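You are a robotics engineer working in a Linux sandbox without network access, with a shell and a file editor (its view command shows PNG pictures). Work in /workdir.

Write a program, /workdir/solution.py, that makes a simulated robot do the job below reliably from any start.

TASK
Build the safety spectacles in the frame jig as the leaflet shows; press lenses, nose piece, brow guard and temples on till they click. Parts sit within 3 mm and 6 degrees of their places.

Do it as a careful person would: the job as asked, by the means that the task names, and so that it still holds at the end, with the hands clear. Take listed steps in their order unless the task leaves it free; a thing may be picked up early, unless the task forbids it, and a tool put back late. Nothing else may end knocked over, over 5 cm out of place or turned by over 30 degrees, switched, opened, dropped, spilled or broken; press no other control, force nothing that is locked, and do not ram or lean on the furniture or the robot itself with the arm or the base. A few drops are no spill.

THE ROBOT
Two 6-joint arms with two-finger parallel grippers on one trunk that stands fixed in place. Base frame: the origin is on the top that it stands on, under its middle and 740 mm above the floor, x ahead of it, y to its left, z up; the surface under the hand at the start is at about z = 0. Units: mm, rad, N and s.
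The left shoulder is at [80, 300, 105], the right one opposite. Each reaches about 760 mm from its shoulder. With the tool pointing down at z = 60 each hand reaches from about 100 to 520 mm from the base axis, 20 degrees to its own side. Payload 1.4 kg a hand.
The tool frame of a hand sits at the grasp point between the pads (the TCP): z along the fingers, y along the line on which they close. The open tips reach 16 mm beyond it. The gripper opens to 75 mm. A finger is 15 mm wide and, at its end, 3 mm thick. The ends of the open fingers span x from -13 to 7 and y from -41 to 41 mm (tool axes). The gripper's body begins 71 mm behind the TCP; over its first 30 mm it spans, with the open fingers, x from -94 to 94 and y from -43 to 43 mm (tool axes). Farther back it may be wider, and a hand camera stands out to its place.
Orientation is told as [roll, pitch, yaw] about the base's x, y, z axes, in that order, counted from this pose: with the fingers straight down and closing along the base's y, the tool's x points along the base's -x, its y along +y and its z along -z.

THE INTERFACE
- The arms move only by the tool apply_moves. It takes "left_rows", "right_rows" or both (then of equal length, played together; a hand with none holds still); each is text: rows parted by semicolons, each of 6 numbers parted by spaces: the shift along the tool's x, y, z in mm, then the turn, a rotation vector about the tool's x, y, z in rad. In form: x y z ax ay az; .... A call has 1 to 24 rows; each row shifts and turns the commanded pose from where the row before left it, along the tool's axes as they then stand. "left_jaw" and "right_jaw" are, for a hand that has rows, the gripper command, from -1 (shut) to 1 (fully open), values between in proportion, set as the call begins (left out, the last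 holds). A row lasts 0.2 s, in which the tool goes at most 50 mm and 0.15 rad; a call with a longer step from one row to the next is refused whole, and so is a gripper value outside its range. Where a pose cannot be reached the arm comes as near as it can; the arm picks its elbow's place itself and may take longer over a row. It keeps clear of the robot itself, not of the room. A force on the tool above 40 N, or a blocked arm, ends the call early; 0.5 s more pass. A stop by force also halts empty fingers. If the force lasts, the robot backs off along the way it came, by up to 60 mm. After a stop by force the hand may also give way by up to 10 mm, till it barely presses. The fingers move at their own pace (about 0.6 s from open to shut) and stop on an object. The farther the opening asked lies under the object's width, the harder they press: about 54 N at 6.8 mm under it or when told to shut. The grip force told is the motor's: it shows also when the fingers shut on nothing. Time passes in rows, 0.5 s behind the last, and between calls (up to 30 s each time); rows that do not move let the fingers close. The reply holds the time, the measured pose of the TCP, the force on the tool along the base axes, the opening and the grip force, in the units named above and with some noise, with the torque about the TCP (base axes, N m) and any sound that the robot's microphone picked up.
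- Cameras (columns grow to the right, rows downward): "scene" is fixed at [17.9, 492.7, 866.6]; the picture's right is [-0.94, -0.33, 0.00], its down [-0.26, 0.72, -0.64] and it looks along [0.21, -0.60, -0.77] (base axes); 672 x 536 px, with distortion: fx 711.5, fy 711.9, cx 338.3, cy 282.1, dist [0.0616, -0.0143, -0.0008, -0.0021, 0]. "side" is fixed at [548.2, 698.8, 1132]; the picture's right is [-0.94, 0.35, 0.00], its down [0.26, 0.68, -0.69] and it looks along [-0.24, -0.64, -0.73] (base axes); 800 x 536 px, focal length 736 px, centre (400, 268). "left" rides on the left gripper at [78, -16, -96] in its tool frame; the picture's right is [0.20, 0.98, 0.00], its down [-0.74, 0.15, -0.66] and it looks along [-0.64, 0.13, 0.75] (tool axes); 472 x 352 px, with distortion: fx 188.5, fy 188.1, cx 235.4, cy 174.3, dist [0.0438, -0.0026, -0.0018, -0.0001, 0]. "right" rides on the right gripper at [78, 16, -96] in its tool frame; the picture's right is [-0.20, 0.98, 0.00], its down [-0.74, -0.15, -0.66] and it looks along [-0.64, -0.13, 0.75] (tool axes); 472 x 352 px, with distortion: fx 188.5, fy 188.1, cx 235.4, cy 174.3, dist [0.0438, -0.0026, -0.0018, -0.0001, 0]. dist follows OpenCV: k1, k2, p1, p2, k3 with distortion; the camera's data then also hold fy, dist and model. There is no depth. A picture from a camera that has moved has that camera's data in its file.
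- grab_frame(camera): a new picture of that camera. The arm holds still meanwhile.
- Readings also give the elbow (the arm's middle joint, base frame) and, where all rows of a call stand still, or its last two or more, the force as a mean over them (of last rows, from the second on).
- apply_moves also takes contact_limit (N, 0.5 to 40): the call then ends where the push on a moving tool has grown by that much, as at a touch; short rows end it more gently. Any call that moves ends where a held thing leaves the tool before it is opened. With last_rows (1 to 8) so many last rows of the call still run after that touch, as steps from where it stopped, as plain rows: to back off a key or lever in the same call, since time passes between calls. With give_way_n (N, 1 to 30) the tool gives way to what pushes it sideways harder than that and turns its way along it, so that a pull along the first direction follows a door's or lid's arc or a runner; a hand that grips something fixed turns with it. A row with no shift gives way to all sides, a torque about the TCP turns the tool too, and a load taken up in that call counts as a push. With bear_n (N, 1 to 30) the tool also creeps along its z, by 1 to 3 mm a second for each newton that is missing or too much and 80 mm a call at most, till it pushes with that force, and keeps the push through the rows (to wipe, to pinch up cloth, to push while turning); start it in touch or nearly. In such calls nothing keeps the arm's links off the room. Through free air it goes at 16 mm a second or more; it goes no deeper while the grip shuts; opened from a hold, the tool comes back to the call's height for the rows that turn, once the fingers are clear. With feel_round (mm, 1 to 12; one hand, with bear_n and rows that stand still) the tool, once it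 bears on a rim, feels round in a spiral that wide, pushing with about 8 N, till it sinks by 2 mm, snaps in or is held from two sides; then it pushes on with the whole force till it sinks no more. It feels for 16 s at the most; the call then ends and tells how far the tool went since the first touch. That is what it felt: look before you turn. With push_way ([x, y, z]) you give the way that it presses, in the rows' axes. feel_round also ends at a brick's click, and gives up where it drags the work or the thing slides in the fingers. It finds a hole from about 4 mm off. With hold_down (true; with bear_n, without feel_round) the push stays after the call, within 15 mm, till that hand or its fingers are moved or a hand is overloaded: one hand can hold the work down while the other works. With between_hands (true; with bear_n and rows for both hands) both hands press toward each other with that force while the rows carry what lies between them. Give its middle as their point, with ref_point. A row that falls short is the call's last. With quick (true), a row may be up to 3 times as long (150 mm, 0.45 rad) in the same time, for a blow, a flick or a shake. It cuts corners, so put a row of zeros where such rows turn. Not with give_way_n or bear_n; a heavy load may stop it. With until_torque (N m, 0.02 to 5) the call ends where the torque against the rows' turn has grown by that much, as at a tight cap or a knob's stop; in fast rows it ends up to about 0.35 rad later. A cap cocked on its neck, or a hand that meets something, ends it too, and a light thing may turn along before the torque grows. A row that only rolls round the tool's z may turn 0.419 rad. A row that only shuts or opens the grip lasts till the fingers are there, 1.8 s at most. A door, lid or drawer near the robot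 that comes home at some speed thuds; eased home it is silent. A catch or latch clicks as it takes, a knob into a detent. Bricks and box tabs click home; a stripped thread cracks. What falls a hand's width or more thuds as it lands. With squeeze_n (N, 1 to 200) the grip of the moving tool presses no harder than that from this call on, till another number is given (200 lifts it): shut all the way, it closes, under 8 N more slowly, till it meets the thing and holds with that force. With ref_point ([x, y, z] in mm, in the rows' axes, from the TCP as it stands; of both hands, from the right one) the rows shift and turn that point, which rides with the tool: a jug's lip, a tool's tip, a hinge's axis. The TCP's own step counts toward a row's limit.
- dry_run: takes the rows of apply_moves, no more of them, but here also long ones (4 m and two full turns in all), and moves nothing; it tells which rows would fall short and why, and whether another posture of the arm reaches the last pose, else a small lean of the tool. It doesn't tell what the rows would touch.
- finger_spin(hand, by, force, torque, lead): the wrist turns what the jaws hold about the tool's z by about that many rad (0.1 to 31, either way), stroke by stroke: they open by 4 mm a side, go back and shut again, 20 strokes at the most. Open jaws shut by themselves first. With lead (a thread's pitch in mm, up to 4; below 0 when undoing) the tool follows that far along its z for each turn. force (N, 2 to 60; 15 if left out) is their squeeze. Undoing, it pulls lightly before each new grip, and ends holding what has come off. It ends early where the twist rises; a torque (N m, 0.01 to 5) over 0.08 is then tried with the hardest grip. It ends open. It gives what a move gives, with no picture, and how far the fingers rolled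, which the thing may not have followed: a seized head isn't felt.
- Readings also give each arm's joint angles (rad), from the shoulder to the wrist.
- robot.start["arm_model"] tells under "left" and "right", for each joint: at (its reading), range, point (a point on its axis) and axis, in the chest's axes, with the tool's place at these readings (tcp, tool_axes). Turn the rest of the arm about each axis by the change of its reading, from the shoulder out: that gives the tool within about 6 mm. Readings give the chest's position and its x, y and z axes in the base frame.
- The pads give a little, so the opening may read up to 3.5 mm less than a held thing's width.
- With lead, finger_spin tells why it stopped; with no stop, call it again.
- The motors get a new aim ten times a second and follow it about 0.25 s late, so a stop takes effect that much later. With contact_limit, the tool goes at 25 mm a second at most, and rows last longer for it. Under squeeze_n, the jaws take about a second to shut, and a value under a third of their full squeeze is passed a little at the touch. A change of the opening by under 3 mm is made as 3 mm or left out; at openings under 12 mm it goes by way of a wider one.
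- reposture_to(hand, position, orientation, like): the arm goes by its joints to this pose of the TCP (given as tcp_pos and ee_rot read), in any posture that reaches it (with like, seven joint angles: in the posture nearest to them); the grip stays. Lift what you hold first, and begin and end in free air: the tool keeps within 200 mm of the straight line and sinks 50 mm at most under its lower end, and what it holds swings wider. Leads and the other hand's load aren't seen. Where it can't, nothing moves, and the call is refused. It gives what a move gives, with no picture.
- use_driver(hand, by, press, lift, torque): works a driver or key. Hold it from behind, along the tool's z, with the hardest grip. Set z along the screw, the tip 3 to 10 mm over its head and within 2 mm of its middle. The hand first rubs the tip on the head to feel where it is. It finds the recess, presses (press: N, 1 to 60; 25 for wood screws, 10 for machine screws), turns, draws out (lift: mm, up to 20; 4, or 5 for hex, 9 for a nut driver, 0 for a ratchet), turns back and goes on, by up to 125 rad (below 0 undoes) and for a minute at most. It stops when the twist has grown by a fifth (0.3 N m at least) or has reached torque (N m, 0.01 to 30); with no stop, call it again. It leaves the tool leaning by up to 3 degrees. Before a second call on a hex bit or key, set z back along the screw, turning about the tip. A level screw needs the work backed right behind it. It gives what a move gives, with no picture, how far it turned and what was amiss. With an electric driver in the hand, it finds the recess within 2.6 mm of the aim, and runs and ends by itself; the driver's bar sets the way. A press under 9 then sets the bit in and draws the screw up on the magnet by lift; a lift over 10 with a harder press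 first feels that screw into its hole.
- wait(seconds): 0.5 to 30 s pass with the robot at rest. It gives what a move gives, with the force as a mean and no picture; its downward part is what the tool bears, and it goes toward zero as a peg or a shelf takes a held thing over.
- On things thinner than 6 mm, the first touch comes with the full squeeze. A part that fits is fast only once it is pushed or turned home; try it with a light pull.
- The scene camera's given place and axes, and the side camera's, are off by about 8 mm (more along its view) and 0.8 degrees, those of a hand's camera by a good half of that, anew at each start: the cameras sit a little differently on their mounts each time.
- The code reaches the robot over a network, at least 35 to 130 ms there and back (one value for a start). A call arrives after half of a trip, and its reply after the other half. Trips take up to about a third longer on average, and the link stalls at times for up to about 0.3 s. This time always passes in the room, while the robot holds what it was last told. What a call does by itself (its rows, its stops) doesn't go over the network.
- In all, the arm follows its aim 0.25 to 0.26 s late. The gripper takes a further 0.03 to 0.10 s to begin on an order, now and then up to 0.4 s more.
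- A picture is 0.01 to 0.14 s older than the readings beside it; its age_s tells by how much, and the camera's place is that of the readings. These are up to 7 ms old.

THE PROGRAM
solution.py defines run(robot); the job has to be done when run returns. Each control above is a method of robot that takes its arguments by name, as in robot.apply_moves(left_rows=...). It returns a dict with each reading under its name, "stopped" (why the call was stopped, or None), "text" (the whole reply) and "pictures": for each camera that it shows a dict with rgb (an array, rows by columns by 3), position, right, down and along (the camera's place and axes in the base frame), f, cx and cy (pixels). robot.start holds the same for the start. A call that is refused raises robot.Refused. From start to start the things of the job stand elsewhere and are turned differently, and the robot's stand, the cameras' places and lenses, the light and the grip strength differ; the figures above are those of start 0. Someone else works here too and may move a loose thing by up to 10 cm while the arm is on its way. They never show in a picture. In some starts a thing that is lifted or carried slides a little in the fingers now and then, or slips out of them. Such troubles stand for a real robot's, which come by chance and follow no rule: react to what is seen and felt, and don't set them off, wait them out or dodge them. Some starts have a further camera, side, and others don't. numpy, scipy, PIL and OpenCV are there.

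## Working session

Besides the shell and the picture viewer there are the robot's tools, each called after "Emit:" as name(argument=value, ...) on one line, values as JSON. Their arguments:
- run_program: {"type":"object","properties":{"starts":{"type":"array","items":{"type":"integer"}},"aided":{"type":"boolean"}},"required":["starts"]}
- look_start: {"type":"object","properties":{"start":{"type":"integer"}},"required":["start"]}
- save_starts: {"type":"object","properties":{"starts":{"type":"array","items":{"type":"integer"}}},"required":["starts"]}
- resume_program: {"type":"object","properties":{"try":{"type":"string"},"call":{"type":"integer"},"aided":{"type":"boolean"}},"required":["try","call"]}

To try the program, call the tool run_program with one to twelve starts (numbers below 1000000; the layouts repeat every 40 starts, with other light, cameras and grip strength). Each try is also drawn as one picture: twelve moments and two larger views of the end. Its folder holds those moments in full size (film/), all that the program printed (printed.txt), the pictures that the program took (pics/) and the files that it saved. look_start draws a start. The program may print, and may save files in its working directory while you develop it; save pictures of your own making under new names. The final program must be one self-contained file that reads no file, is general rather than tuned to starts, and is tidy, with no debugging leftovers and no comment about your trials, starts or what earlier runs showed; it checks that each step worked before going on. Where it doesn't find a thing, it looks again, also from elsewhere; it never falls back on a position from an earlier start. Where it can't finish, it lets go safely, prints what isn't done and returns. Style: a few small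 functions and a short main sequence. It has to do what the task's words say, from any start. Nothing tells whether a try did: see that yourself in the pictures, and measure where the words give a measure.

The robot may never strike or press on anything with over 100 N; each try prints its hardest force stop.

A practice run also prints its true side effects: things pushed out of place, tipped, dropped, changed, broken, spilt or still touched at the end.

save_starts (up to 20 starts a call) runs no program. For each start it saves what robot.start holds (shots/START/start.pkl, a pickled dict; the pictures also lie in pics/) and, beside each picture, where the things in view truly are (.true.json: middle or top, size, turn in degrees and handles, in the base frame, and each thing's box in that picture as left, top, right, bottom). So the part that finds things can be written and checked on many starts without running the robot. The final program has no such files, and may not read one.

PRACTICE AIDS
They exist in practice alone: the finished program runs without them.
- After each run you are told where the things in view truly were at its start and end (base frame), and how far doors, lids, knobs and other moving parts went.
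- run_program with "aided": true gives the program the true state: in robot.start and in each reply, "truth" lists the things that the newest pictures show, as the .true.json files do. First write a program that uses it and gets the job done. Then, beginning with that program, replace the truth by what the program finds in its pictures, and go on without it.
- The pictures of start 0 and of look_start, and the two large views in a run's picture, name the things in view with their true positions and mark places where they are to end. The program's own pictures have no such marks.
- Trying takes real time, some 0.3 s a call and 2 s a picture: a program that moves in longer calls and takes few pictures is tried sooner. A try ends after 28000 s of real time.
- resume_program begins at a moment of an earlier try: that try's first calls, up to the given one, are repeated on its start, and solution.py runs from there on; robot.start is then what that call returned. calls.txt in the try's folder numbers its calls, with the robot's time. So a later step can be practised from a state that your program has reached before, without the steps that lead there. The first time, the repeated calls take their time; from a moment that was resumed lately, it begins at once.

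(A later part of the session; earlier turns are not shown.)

```bash
cd /workdir; ls; wc -l src/*.py dev/*.py
```

```text
dev
pics
runs
shots
solution.py
src
start0
v
    77 src/a_geo.py
   141 src/b_shapes.py
   214 src/c_vision.py
   280 src/d_arm.py
   220 src/e_bench.py
   314 src/f_look.py
   429 src/g_job.py
    13 dev/L.py
    21 dev/an10.py
    21 dev/an8.py
    21 dev/an9.py
    70 dev/arm.py
    41 dev/ba.py
    35 dev/ba2.py
    39 dev/base.py
     7 dev/build.py
    24 dev/c0.py
    17 dev/cal.py
    36 dev/cal2.py
    26 dev/cal3.py
    28 dev/cal4.py
    16 dev/cal5.py
    14 dev/cmp.py
    24 dev/col.py
    31 dev/det.py
     7 dev/dry.py
     7 dev/ed.py
    18 dev/ex1.py
    43 dev/ex10.py
    19 dev/ex11.py
    36 dev/ex12.py
    20 dev/ex2.py
    29 dev/ex3.py
    24 dev/ex4.py
    28 dev/ex5.py
    25 dev/ex6.py
    32 dev/ex7.py
    17 dev/ex8.py
    28 dev/ex9.py
    69 dev/fake.py
     9 dev/fg0.py
    55 dev/fg1.py
    42 dev/fg2.py
    24 dev/fr.py
    23 dev/geo.py
    35 dev/harness.py
    38 dev/kd.py
    21 dev/kd2.py
    36 dev/kin.py
    12 dev/mont.py
    13 dev/ms.py
    10 dev/nz.py
    19 dev/plan.py
    12 dev/plan2.py
     8 dev/plan3.py
    10 dev/plot.py
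    12 dev/resume.py
    22 dev/sag.py
    25 dev/sag2.py
    35 dev/sh1.py
     7 dev/sh2.py
    34 dev/sh3.py
    17 dev/show.py
    14 dev/sl.py
    19 dev/sn.py
    16 dev/stiff.py
    13 dev/tr.py
    11 dev/tt.py
   102 dev/vis.py
  3255 total
```

```bash
cd /workdir; cat src/a_geo.py src/b_shapes.py
```

```text
"""Builds the safety spectacles in the frame jig. Lengths are in mm, poses are 4 x 4 matrices."""
from collections import namedtuple
from contextlib import suppress
from functools import partial
from itertools import product

import cv2
import numpy as np
from numpy.linalg import inv, norm
from scipy.optimize import least_squares
from scipy.spatial import cKDTree
from scipy.spatial.transform import Rotation


class Trouble(Exception):
    """A step did not work."""


class NoWay(Trouble):
    """A move could not be planned."""


# ---------------------------------------------------------------- poses

def pose(axes=np.eye(3), at=(0, 0, 0)):
    result = np.eye(4)
    result[:3, :3], result[:3, 3] = axes, at
    return result


def shift(x=0, y=0, z=0):
    return pose(at=(x, y, z))


def turn(x=0, y=0, z=0):
    """A turn by degrees about x, then y, then z."""
    return pose(Rotation.from_euler("xyz", (x, y, z), degrees=True).as_matrix())


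def carry(frame, points):
    """Points given in a frame, or in each of several frames, in the base frame."""
    origin = frame[:, None, :3, 3] if frame.ndim > 2 else frame[:3, 3]
    return np.asarray(points) @ np.swapaxes(frame[..., :3, :3], -1, -2) + origin


def twist(frame, step):
    """The pose shifted by step[:3] and turned about its own origin by the rotation vector step[3:6]."""
    return pose(cv2.Rodrigues(np.array(step[3:6], float))[0] @ frame[:3, :3], frame[:3, 3] + step[:3])


def gap(goal, start):
    """The twist that takes start to goal."""
    spin = Rotation.from_matrix(goal[..., :3, :3] @ np.swapaxes(start[..., :3, :3], -1, -2))
    return np.concatenate([goal[..., :3, 3] - start[..., :3, 3], spin.as_rotvec()], -1)


def apart(one, other):
    """Distance and angle in degrees between two poses."""
    step = gap(one, other)
    return norm(step[:3]), np.degrees(norm(step[3:]))


def flat(place):
    """The pose on the table under a place."""
    return shift(*place[:2, 3]) @ turn(z=np.degrees(np.arctan2(place[1, 0], place[0, 0])))


def doubt(mm, degrees):
    """The twist by which a pose may be off."""
    return np.r_[np.broadcast_to(mm, 3), np.radians(np.broadcast_to(degrees, 3))]


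def ramp(value, low, high):
    return np.clip((value - low) / (high - low), 0, 1)


DOWN, UP = turn(y=180), np.array([0, 0, 1])


# ---------------------------------------------------------------- paints

def tints(colours):
    """Red and blue against green, and the green itself."""
    logs = np.log(colours + 8)
    return logs[..., 0] - logs[..., 1], logs[..., 2] - logs[..., 1], colours[..., 1]


# tone falls from 1 to 0 across a thing's edge; patch tells where a colour is plainly the thing's
Paint = namedtuple("Paint", "tone patch")
NAVY = Paint(lambda red, blue, green: 0.4 * ramp(blue - red, -0.05, 0.3) + 0.6 * ramp(green, 190, 60),
             lambda red, blue, green: (blue > 0.14) & (green < 90))
BLACK = Paint(lambda red, blue, green: ramp(green, 170, 50),
              lambda red, blue, green: (abs(blue) < 0.14) & (abs(red) < 0.12) & (green < 88))
GREY = Paint(lambda red, blue, green: ramp(green, 125, 60), BLACK.patch)
YELLOW = Paint(lambda red, blue, green: ramp(-blue, 0.15, 0.7) * ramp(red, 0.5, 0.35),
               lambda red, blue, green: (blue < -0.35) & (red < 0.3) & (red > 0))
ORANGE = Paint(lambda red, blue, green: ramp(red, 0.1, 0.5), lambda red, blue, green: red > 0.33)
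SKY = Paint(lambda red, blue, green: ramp(blue, 0.01, 0.2), lambda red, blue, green: (blue > 0.11) & (green > 72))
NAVY_AND_ORANGE = Paint(lambda *tint: np.maximum(NAVY.tone(*tint), ORANGE.tone(*tint)),
                        lambda *tint: NAVY.patch(*tint) | ORANGE.patch(*tint))

# ---------------------------------------------------------------- shapes
# Parts are drawn as they sit in the frame: x along the brow, y toward the brow, z up.

def oblong(x0, x1, y0, y1):
    return np.array([[x0, y0], [x1, y0], [x1, y1], [x0, y1]], float)


def strip(start, end, width):
    start, end = np.array(start), np.array(end)
    side = (end - start)[::-1] * [1, -1] / norm(end - start) * width / 2
    return np.array([start - side, start + side, end + side, end - side])


def rounded(corners, radii, steps=4):
    corners, outline = np.array(corners, float), []
    for k, radius in enumerate(np.broadcast_to(radii, len(corners))):
        back, on = (leg / norm(leg) for leg in corners[[k - 1, (k + 1) % len(corners)]] - corners[k])
        half = np.arccos(back @ on) / 2
        middle = (back + on) / norm(back + on) / np.sin(half)
        for t in np.linspace(0, 1, steps + 1 if radius else 1):
            ray = (back * (1 - t) + on * t) / np.tan(half) - middle
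            outline.append(corners[k] + radius * (middle + ray / norm(ray)))
    return np.array(outline)


def prism(outline, low, high, holes=(), axes=(0, 1, 2)):
    """A solid as pairs of matching loops: its outline first, then its holes."""
    return [[np.c_[loop, np.full(len(loop), level)][:, axes] for level in (low, high)] for loop in (outline, *holes)]


def mirrored(solids, axis=0):
    return [[[loop * (1 - 2 * np.eye(3)[axis]) for loop in pair] for pair in solid] for solid in solids]


class Shape:
    """Solids, points along their edges, their paint, and the face that shows it where the rest mirrors."""

    def __init__(self, solids, paint=None, spacing=1.5, face=None):
        self.solids, self.paint, self.face = solids, paint, Shape(face, paint, spacing) if face else self
        pairs = [pair for solid in solids for pair in solid]
        starts = np.vstack([np.vstack([a, b, a]) for a, b in pairs])
        edges = np.vstack([np.vstack([np.roll(a, -1, 0), np.roll(b, -1, 0), b]) for a, b in pairs]) - starts
        lengths = norm(edges, axis=1)
        counts = np.maximum(1, np.round(lengths / spacing)).astype(int)
        along = np.concatenate([(np.arange(n) + 0.5) / n for n in counts])
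        self.points = np.repeat(starts, counts, 0) + np.repeat(edges, counts, 0) * along[:, None]
        self.directions = np.repeat(edges / lengths[:, None], counts, 0)
        self.low, self.high = starts.min(0), starts.max(0)
        self.middle = (self.low + self.high) / 2


FRAME_TOP = 26.85


def frame_solids():
    half = rounded([(0, -0.8), (9.1, -0.8), (15.9, -25), (59.7, -25), (62.4, 6.2), (73.7, 6.2), (73.7, 25), (0, 25)],
                   [0, 0, 13, 13, 0, 0, 0, 0])[1:-1]
    outline = np.vstack([half, half[::-1] * [-1, 1]])
    corners = np.array([(11.5, 13.2), (20.4, -18.9), (54.2, -18.9), (56.9, 13.2)])
    opening = rounded(corners, 6.9)
    seat = rounded((corners - corners.mean(0)) * 1.13 + corners.mean(0), 8.9)
    side = [prism(oblong(64.5, 73.7, 6.2, 25), 26.8, 30), prism(oblong(66, 72, 9, 21), 35.2, 37.5),
            prism(rounded(oblong(28.3, 31.7, 19.3, 22.7), 1.6, 1), 26.8, 32)]
    return [prism(outline, 22, 24.2, [opening, opening * [-1, 1]]),
            prism(outline, 24.2, FRAME_TOP, [seat, seat * [-1, 1]])] + side + mirrored(side)


def lens_shape(side):
    outline = rounded([(-26, 18), (-16.2, -17.8), (21, -17.8), (24, 18)], 8.8) * [side, 1]
    return Shape([prism(outline, 0, 6)], BLACK, face=[prism(outline, 5.8, 5.81)])


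def nose_solids():
    leg = [prism(strip((4.54, -4.3), (9.95, -20.3), 3), 0, 12)]
    return [prism(rounded(oblong(-6, 6, -6.2, 6), 0.8, 2), 0, 12)] + leg + mirrored(leg)


def guard_solids():
    lengths = (np.linspace(start, start + 26, 4) for start in (-52, -26, 0, 26))
    return [prism(np.vstack([np.c_[x, 12.3 + 6.7 * (x / 52) ** 2], [(x[-1], 0), (x[0], 0)]]), -4, 4, axes=(0, 2, 1))
            for x in lengths]


def shield_solids():
    plate = rounded([(6.9, 0), (6.9, 42), (-8.9, 42), (-34.2, 13.8), (-34.2, 0)], [0, 3, 3, 3, 0], 2)
    return [prism(plate, 4.2, 5.8, axes=(2, 0, 1)), prism(oblong(-3.5, 4.2, -5.8, 5.8), 0, 3.8)]


def temple_solids():
    sideways = (2, 0, 1)
    return [prism(oblong(-3.1, 3.1, -5.7, 5.7), 0, 14),
            prism(np.array([(-5.6, 14), (5.6, 14), (3.1, 76), (-3.1, 76)]), -2.1, 2.1, axes=sideways),
            prism(oblong(-3.6, 3.6, 76, 94), -2.8, 2.8, axes=sideways),
            prism(strip((-1.4, 93), (-16.9, 118), 7.7), -2.8, 2.8, axes=sideways)]


def finger_solids(opening):
    """Both fingers in the tool frame: at each z their far and near x, inner y, and near and far outer y."""
    levels = [(16, -4.2, 6.8, 0, 2.45, 1.3), (0, -17.9, 7, 0, 5.2, 4.2),
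              (-12, -28.4, 7.3, 0.7, 7.2, 6), (-58, -72, 7.8, 3.6, 26, 19.5)]
    loops = [np.array([(far, inner, z), (near, inner, z), (near, outer, z), (far, rear, z)]) + (0, opening / 2, 0)
             for z, far, near, inner, outer, rear in levels]
    finger = [[[a, b]] for a, b in zip(loops, loops[1:])]
    return finger + mirrored(finger, 1)


def palm_solids(opening):
    return [prism(oblong(-92, 9, -26 - opening / 2, 26 + opening / 2), -74, -58),
            prism(oblong(-42, 42, -43, 43), -105, -70)]


FRAME = Shape(frame_solids(), NAVY)
RIGHT_LENS, LEFT_LENS = lens_shape(1), lens_shape(-1)
NOSE = Shape(nose_solids(), YELLOW, 1)
GUARD = Shape(guard_solids(), ORANGE)
RIGHT_SHIELD, LEFT_SHIELD = Shape(shield_solids(), SKY, 1), Shape(mirrored(shield_solids()), SKY, 1)
TEMPLE = Shape(temple_solids(), NAVY_AND_ORANGE, 1)
```

```bash
cd /workdir; cat src/d_arm.py
```

```text
# ---------------------------------------------------------------- arms

JOINTS = [0, 1, 3, 4, 5, 6]
SHOULDER, WRIST = np.eye(6)[1], np.array([0, 0, 0, 1, 1, 1])
GAIN = np.array([80, 80, 80, 10, 10, 10]) * 1e3  # N mm for each rad that a joint is off its aim
DRAG = np.array([5, 6, 14, 13, 12, 12]) * 1e-3  # rad by which friction keeps an unloaded joint behind its aim
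WRIST_BALLS = np.array([(80, 0, -104, 30), (77, 0, -131, 38), (0, 0, -112, 46), (0, 0, -145, 38),
                        (0, 42, -85, 22), (0, -42, -85, 22)], float)
LINK_RADIUS = 38
TIPS = shift(1.4, 0, 16)
FLEX = 0.6  # mm by which the arm gives, unseen by its joints, in a light touch


def lowest_tip(tool):
    """Where the shut fingertips meet a level face."""
    return TIPS @ shift(x=-5.5 * np.clip(tool[2, 0] / 0.1, -1, 1))


def hand_balls(opening):
    """Centres and radii of balls that cover the wrist, the fingers and the palm."""
    loops = [a + (b - a) * t for solid in finger_solids(opening) for a, b in solid for t in (0, 1 / 3, 2 / 3, 0.99)]
    fingers = [np.linspace(loop[k], loop[k + 1], int(np.ptp(loop[:, 0]) ** 0.5) + 1) for loop in loops for k in (0, 2)]
    palm = product(np.linspace(-92, 40, 12), np.linspace(-1, 1, 7), [-71])
    points = np.vstack(fingers + [(x, y * (26 + opening / 2 if x < 10 else 43), z) for x, y, z in palm])
    return np.vstack([WRIST_BALLS[:, :3], points]), np.r_[WRIST_BALLS[:, 3], 0.06 * (16 - points[:, 2])]


class Arm:
    """One arm. Its joint angles are the true ones as far as they are known: the readings plus bias."""

    def __init__(self, robot, side):
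        self.robot, self.side, self.reply = robot, side, robot.start
        model, chest = robot.start["arm_model"][side], np.array(robot.start["chest position"])
        self.zero, self.limits, self.pivots, axes = (np.array(model[key], float)[JOINTS]
                                                     for key in ("at", "range", "point", "axis"))
        self.pivots, self.axes = self.pivots + chest, axes / norm(axes, axis=1)[:, None]
        self.home = pose(Rotation.from_matrix(np.array(model["tool_axes"]).T).as_matrix(), model["tcp"] + chest)
        self.bias, self.base, self.lags = np.zeros(6), np.eye(4), {1: np.zeros(6), -1: np.zeros(6)}
        self.mount = inv(self.reading()) @ camera_pose(robot.start["pictures"][side])
        self.eye = self.mount  # where the camera truly sits on the tool
        self.aim = self.reading()
        self.seen = []  # joint readings, and the frame's pose before the camera at them
        self.load = self.grip = self.held = None  # the part in the fingers, the grip meant, and its pose in the tool
        self.clicks = 0  # parts heard to snap in, less those that popped out again

    def move_base(self, move):
        """Takes on an error of the base's pose."""
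        self.pivots, self.axes = carry(move, self.pivots), self.axes @ move[:3, :3].T
        self.home, self.aim, self.base = move @ self.home, move @ self.aim, move @ self.base

    def chain(self, angles):
        """Tool poses, joint pivots and joint axes for rows of joint angles."""
        angles = np.atleast_2d(angles)
        links, pivots, axes = np.tile(np.eye(4), (len(angles), 1, 1)), [], []
        for change, pivot, axis in zip((angles - self.zero).T, self.pivots, self.axes):
            pivots.append(links[:, :3, :3] @ pivot + links[:, :3, 3])
            axes.append(links[:, :3, :3] @ axis)
            step = np.tile(np.eye(4), (len(angles), 1, 1))
            step[:, :3, :3] = Rotation.from_rotvec(change[:, None] * axis).as_matrix()
            step[:, :3, 3] = pivot - step[:, :3, :3] @ pivot
            links = links @ step
        return links @ self.home, np.stack(pivots, 1), np.stack(axes, 1)

    def tool(self, angles=None):
        return self.chain(self.angles() if angles is None else angles)[0][0]

    def rates(self, angles, point):
        """How a point that rides with the tool shifts and turns with each joint."""
        _, pivots, axes = self.chain(angles)
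        return np.c_[np.cross(axes[0], point - pivots[0]), axes[0]].T

    def solve(self, tools, seed=None):
        """Joint angles for tool poses, and how far they stay from their limits (negative: out of reach)."""
        tools = np.reshape(tools, (-1, 4, 4))
        angles = np.tile([0, 0.45, 1.4, 1.2, 1.57, 0] if seed is None else seed, (len(tools), 1))
        if seed is None:
            angles[:, 0] = np.arctan2(*(tools[:, :2, 3] - 150 * tools[:, :2, 2] - self.pivots[0, :2]).T[::-1])
            angles[:, 5] = angles[:, 0] - np.arctan2(-tools[:, 0, 1], tools[:, 1, 1])
        for _ in range(30):
            now, pivots, axes = self.chain(angles)
            miss = gap(tools, now) * [1, 1, 1, 200, 200, 200]
            if np.abs(miss).max() < 1e-3:
                break
            rates = np.concatenate([np.cross(axes, now[:, None, :3, 3] - pivots), 200 * axes], 2)
            step = np.linalg.solve(rates @ rates.transpose(0, 2, 1) + np.eye(6), rates @ miss[..., None])[..., 0]
            angles += step / np.maximum(1, np.abs(step).max(1) / 0.4)[:, None]
        angles[:, 5] = (angles[:, 5] + np.pi) % (2 * np.pi) - np.pi
        room = np.minimum(angles - self.bias - self.limits[:, 0], self.limits[:, 1] - angles + self.bias).min(1)
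        room = np.minimum(room, np.minimum(2.7 - angles[:, 2], 1.3 - np.abs(angles[:, 4] - np.pi / 2)))
        return angles, np.where(norm(miss, axis=1) < 0.5, room, -1)

    def reach(self, tool):
        (angles,), (spare,) = self.solve(tool)
        if spare < 0:
            raise NoWay(f"out of the {self.side} arm's reach")
        return angles

    def reading(self):
        axes = Rotation.from_euler("xyz", self.reply[self.side + "_ee_rot"]).as_matrix()
        return self.base @ pose(axes, self.reply[self.side + "_tcp_pos"]) @ DOWN

    def angles(self, reading=None):
        seed = np.array(self.reply[self.side + "_joint angles"])[JOINTS]
        return self.solve(self.reading() if reading is None else reading, seed)[0][0] + self.bias

    def opening(self):
        return self.reply[self.side + "_gripper_width"]

    def body(self, angles, opening, loaded=True):
        """Centres and radii of balls that cover the links, the hand and its load."""
        tools, pivots, _ = self.chain(angles)
        points, radii = hand_balls(opening)
        load = carry(self.held, self.load.shape.points[::12]) if self.load and loaded else np.zeros((0, 3))
        links = np.stack([pivots[:, k] + (pivots[:, k + 1] - pivots[:, k]) * t for k, count in enumerate((1, 6, 6, 2))
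                          for t in np.arange(count) / count], 1)
        return (np.hstack([links, carry(tools, np.vstack([points, load]))]),
                np.r_[np.full(15, LINK_RADIUS), radii, np.zeros(len(load))])

    def drag(self, angles):
        """How far friction keeps each joint behind its aim. The shoulder's grows as the arm reaches out."""
        return DRAG + SHOULDER * 3.5e-5 * norm((self.chain(angles)[1][0, 4] - self.pivots[0])[:2])

    def play(self, angles, opening=None, **options):
        """Sends the aim through rows of joint angles."""
        if opening is not None:
            options[self.side + "_jaw"] = float(np.clip(opening / 37.5 - 1, -1, 1))
        rows = []
        for aim in self.chain(np.array(angles) - self.bias)[0]:
            step = gap(inv(self.aim) @ aim, np.eye(4))
            count = int(max(norm(step[:3]) / 48, norm(step[3:]) / 0.145)) + 1
            back = Rotation.from_rotvec(np.outer(np.arange(count), -step[3:] / count))
            rows += [" ".join(f"{value:.5f}" for value in np.r_[moved, step[3:]] / count)
                     for moved in back.apply(step[:3])]
            self.aim = aim
        for first in range(0, len(rows), 24):
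            problem = self.send(**{self.side + "_rows": "; ".join(rows[first:first + 24])}, **options)
            if problem:
                self.resync()
                raise Trouble(f"{self.side} arm: {problem}")

    def send(self, **arguments):
        """Makes one call and tells what went wrong in it, if anything."""
        try:
            self.reply = self.robot.apply_moves(**arguments)
        except self.robot.Refused as refusal:
            return str(refusal)
        heard, stopped = str(self.reply.get("heard")), self.reply["stopped"] or ""
        self.clicks += heard.count("snap") - heard.count("pop")
        if self.reply.get("heard"): print("   heard", self.robot.n, heard)  #D
        if self.load and ("left the tool" in stopped or self.opening() < 0.3 * self.grip.width):
            part, self.load = self.load, None
            part.place = None
            return f"the {part.name} has slipped out"
        return stopped or ("out of reach" if "out of reach" in self.reply["text"] else None)

    def resync(self):
        """Sets the robot's aim to the present pose, so that it is known."""
        self.aim = self.reading()
        position, orientation, like = (self.reply[f"{self.side}_{key}"] for key in ("tcp_pos", "ee_rot", "joint angles"))
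        with suppress(self.robot.Refused):
            self.reply = self.robot.reposture_to(hand=self.side, position=position, orientation=orientation, like=like)

    def between(self, start, goal, pace):
        """Joint angles on the way from start to goal, so many mm apart."""
        probe = self.chain(np.linspace(start, goal, 9))[0]
        steps = gap(probe[1:], probe[:-1])
        length = 8 * max(norm(steps[:, :3], axis=1).max(), 250 * norm(steps[:, 3:], axis=1).max())
        return list(np.linspace(start, goal, int(length / pace) + 2)[1:])

    def ways_out(self, angles):
        """These joint angles, and others at which the tool is drawn back or lifted."""
        tool = self.tool(angles)
        steps = product((30, 60, 100), (UP, -tool[:3, 2], 0.6 * (UP - tool[:3, 2]), 0.7 * (tool[:3, 0] - tool[:3, 2])))
        ends, spare = self.solve([shift(*length * way) @ tool for length, way in steps], angles)
        return np.vstack([angles, angles, ends[spare > 0.03]])

    def glide(self, tool, pace=8):
        """Moves the tool on a straight line, aiming past the joints' friction."""
        start = self.angles()
        here = self.tool(start)
        step = gap(tool, here)
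        count = int(max(norm(step[:3]), 200 * norm(step[3:])) / pace) + 1
        way, spare = self.solve([twist(here, step * t) for t in np.linspace(0, 1, count + 1)[1:]], start)
        if spare.min() < -0.25:
            raise NoWay(f"out of the {self.side} arm's reach")
        way = np.clip(way, *(self.limits.T + self.bias + [[0.03], [-0.03]]))
        way += self.drag(way[-1]) * np.clip((way[-1] - start) / 0.004, -1, 1)
        self.play([*way, way[-1]])

    def rise(self, height, pace=8):
        self.glide(shift(z=height) @ self.tool(), pace)

    def jaws(self, opening, squeeze=200):
        """Opens or shuts the fingers and waits till they rest."""
        self.play([self.angles()] * 4, opening, squeeze_n=squeeze)
        for _ in range(5):
            before = self.opening()
            if abs(before - opening) < 1:
                break
            self.play([self.angles()] * 2)
            if abs(self.opening() - before) < 0.3:
                break

    def landing(self, angles, rider, level):
        """The joint angles after the shoulder alone has taken a pose that rides with the tool to a level."""
        for _ in range(3):
            point = (self.tool(angles) @ rider)[:3, 3]
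            angles = angles + SHOULDER * (level - point[2]) / self.rates(angles, point)[2, 1]
        return angles

    def nudge(self, goal, joints=1, clear=UP):
        """Sets some joints finely. They stick, so each takes a run-up, from the clear side, and its lag is learnt."""
        start, drag = self.angles(), self.drag(goal)
        ways = joints * np.where(clear @ self.rates(goal, (self.tool(goal) @ TIPS)[:3, 3])[:3] > 50, -1, 1)
        goal = np.where(ways, goal, start)
        back = goal - ways * (1.7 * drag + 0.007)
        ahead = goal + ways * (drag + np.where(ways > 0, self.lags[1], self.lags[-1]))
        self.play([back, back, ahead, ahead])
        for way, lags in self.lags.items():
            learnt = 0.4 * (ways == way) * np.clip(way * (goal - self.angles()), -0.006, 0.006)
            self.lags[way] = np.clip(lags + learnt, -0.008, 0.008)

    def hover(self, tool, rider, height):
        """The joint angles from which the shoulder alone, sinking the rider by that height, takes the tool to a pose."""
        return self.landing(self.reach(tool), rider, (tool @ rider)[2, 3] + height)

    def line_up(self, rider, goal, within, clear=UP):
        """Sets the wrist so that a landing takes the rider to within so many mm of the goal."""
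        for attempt in range(6):
            landing = self.landing(self.angles(), rider, goal[2, 3])
            place = self.tool(landing) @ rider
            rates = self.rates(landing, place[:3, 3])
            rates = (rates - np.outer(rates[:, 1], rates[2] / rates[2, 1]))[[0, 1, 5], 3:]
            change = np.r_[0, 0, 0, np.linalg.solve(rates, gap(goal, place)[[0, 1, 5]])]
            joints = WRIST * (np.abs(change) > within * (1 + attempt / 4) / np.array([1, 1, 1, 240, 190, 35]))
            if not attempt: miss = gap(goal, place)[[0, 1, 5]] * [1, 1, 57.3]  #D
            if not joints.any():
                break
            self.nudge(self.angles() + np.clip(change, -0.04, 0.04), joints, clear)
        print("     line", self.robot.n, attempt, miss, gap(goal, place)[[0, 1, 5]] * [1, 1, 57.3], self.lags[1] * 1e3)  #D

    def level(self, rider):
        return (self.tool() @ rider)[2, 3]

    def land(self, rider, level):
        """Takes the rider to a level by the shoulder alone, while friction holds the other joints."""
        start = self.angles()
        goal = self.landing(start, rider, level)
        drag = SHOULDER * self.drag(goal) * np.sign(goal - start)
        self.play([angles + drag for angles in self.between(start, goal, 2) + [goal]])

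    def feel(self, rider, high, low):
        """Lands the rider at ever lower levels. Tells whether something has held it up."""
        start = self.angles()
        step = -0.008 * self.rates(start, (self.tool() @ rider)[:3, 3])[2, 1]
        self.land(rider, high)
        for level in np.arange(high - step, low - 2 * step, -step):
            before = self.level(rider)
            self.play([self.landing(start, rider, level) + SHOULDER * self.drag(start)] * 2)
            print("      feel", self.robot.n, round(before, 2), round(level, 1), round(self.level(rider), 2), self.reply[self.side + "_wrist_force"])  #D
            if self.level(rider) > max(level + 1.4 * step, before - 0.4 * step):
                return True
            if self.level(rider) < low:
                break
        return False

    def push(self, start, rider, force):
        """Bears straight down with about that force on a rider that is held up where it is at these joint angles."""
        extra = -force * self.rates(start, (self.tool(start) @ rider)[:3, 3])[2] / GAIN + SHOULDER * self.drag(start)
        self.play([start + extra * share for share in (0.8, 0.9, 1, 1)])

    def look(self):
        """A view from the hand's camera; it keeps the joint readings that go with it."""
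        picture = self.robot.grab_frame(camera=self.side)["pictures"][self.side]
        angles = self.angles(self.base @ camera_pose(picture) @ inv(self.mount))
        view = View(picture, self.tool(angles) @ self.eye)
        view.readings, view.tool = angles - self.bias, self.tool(angles)
        return view
```

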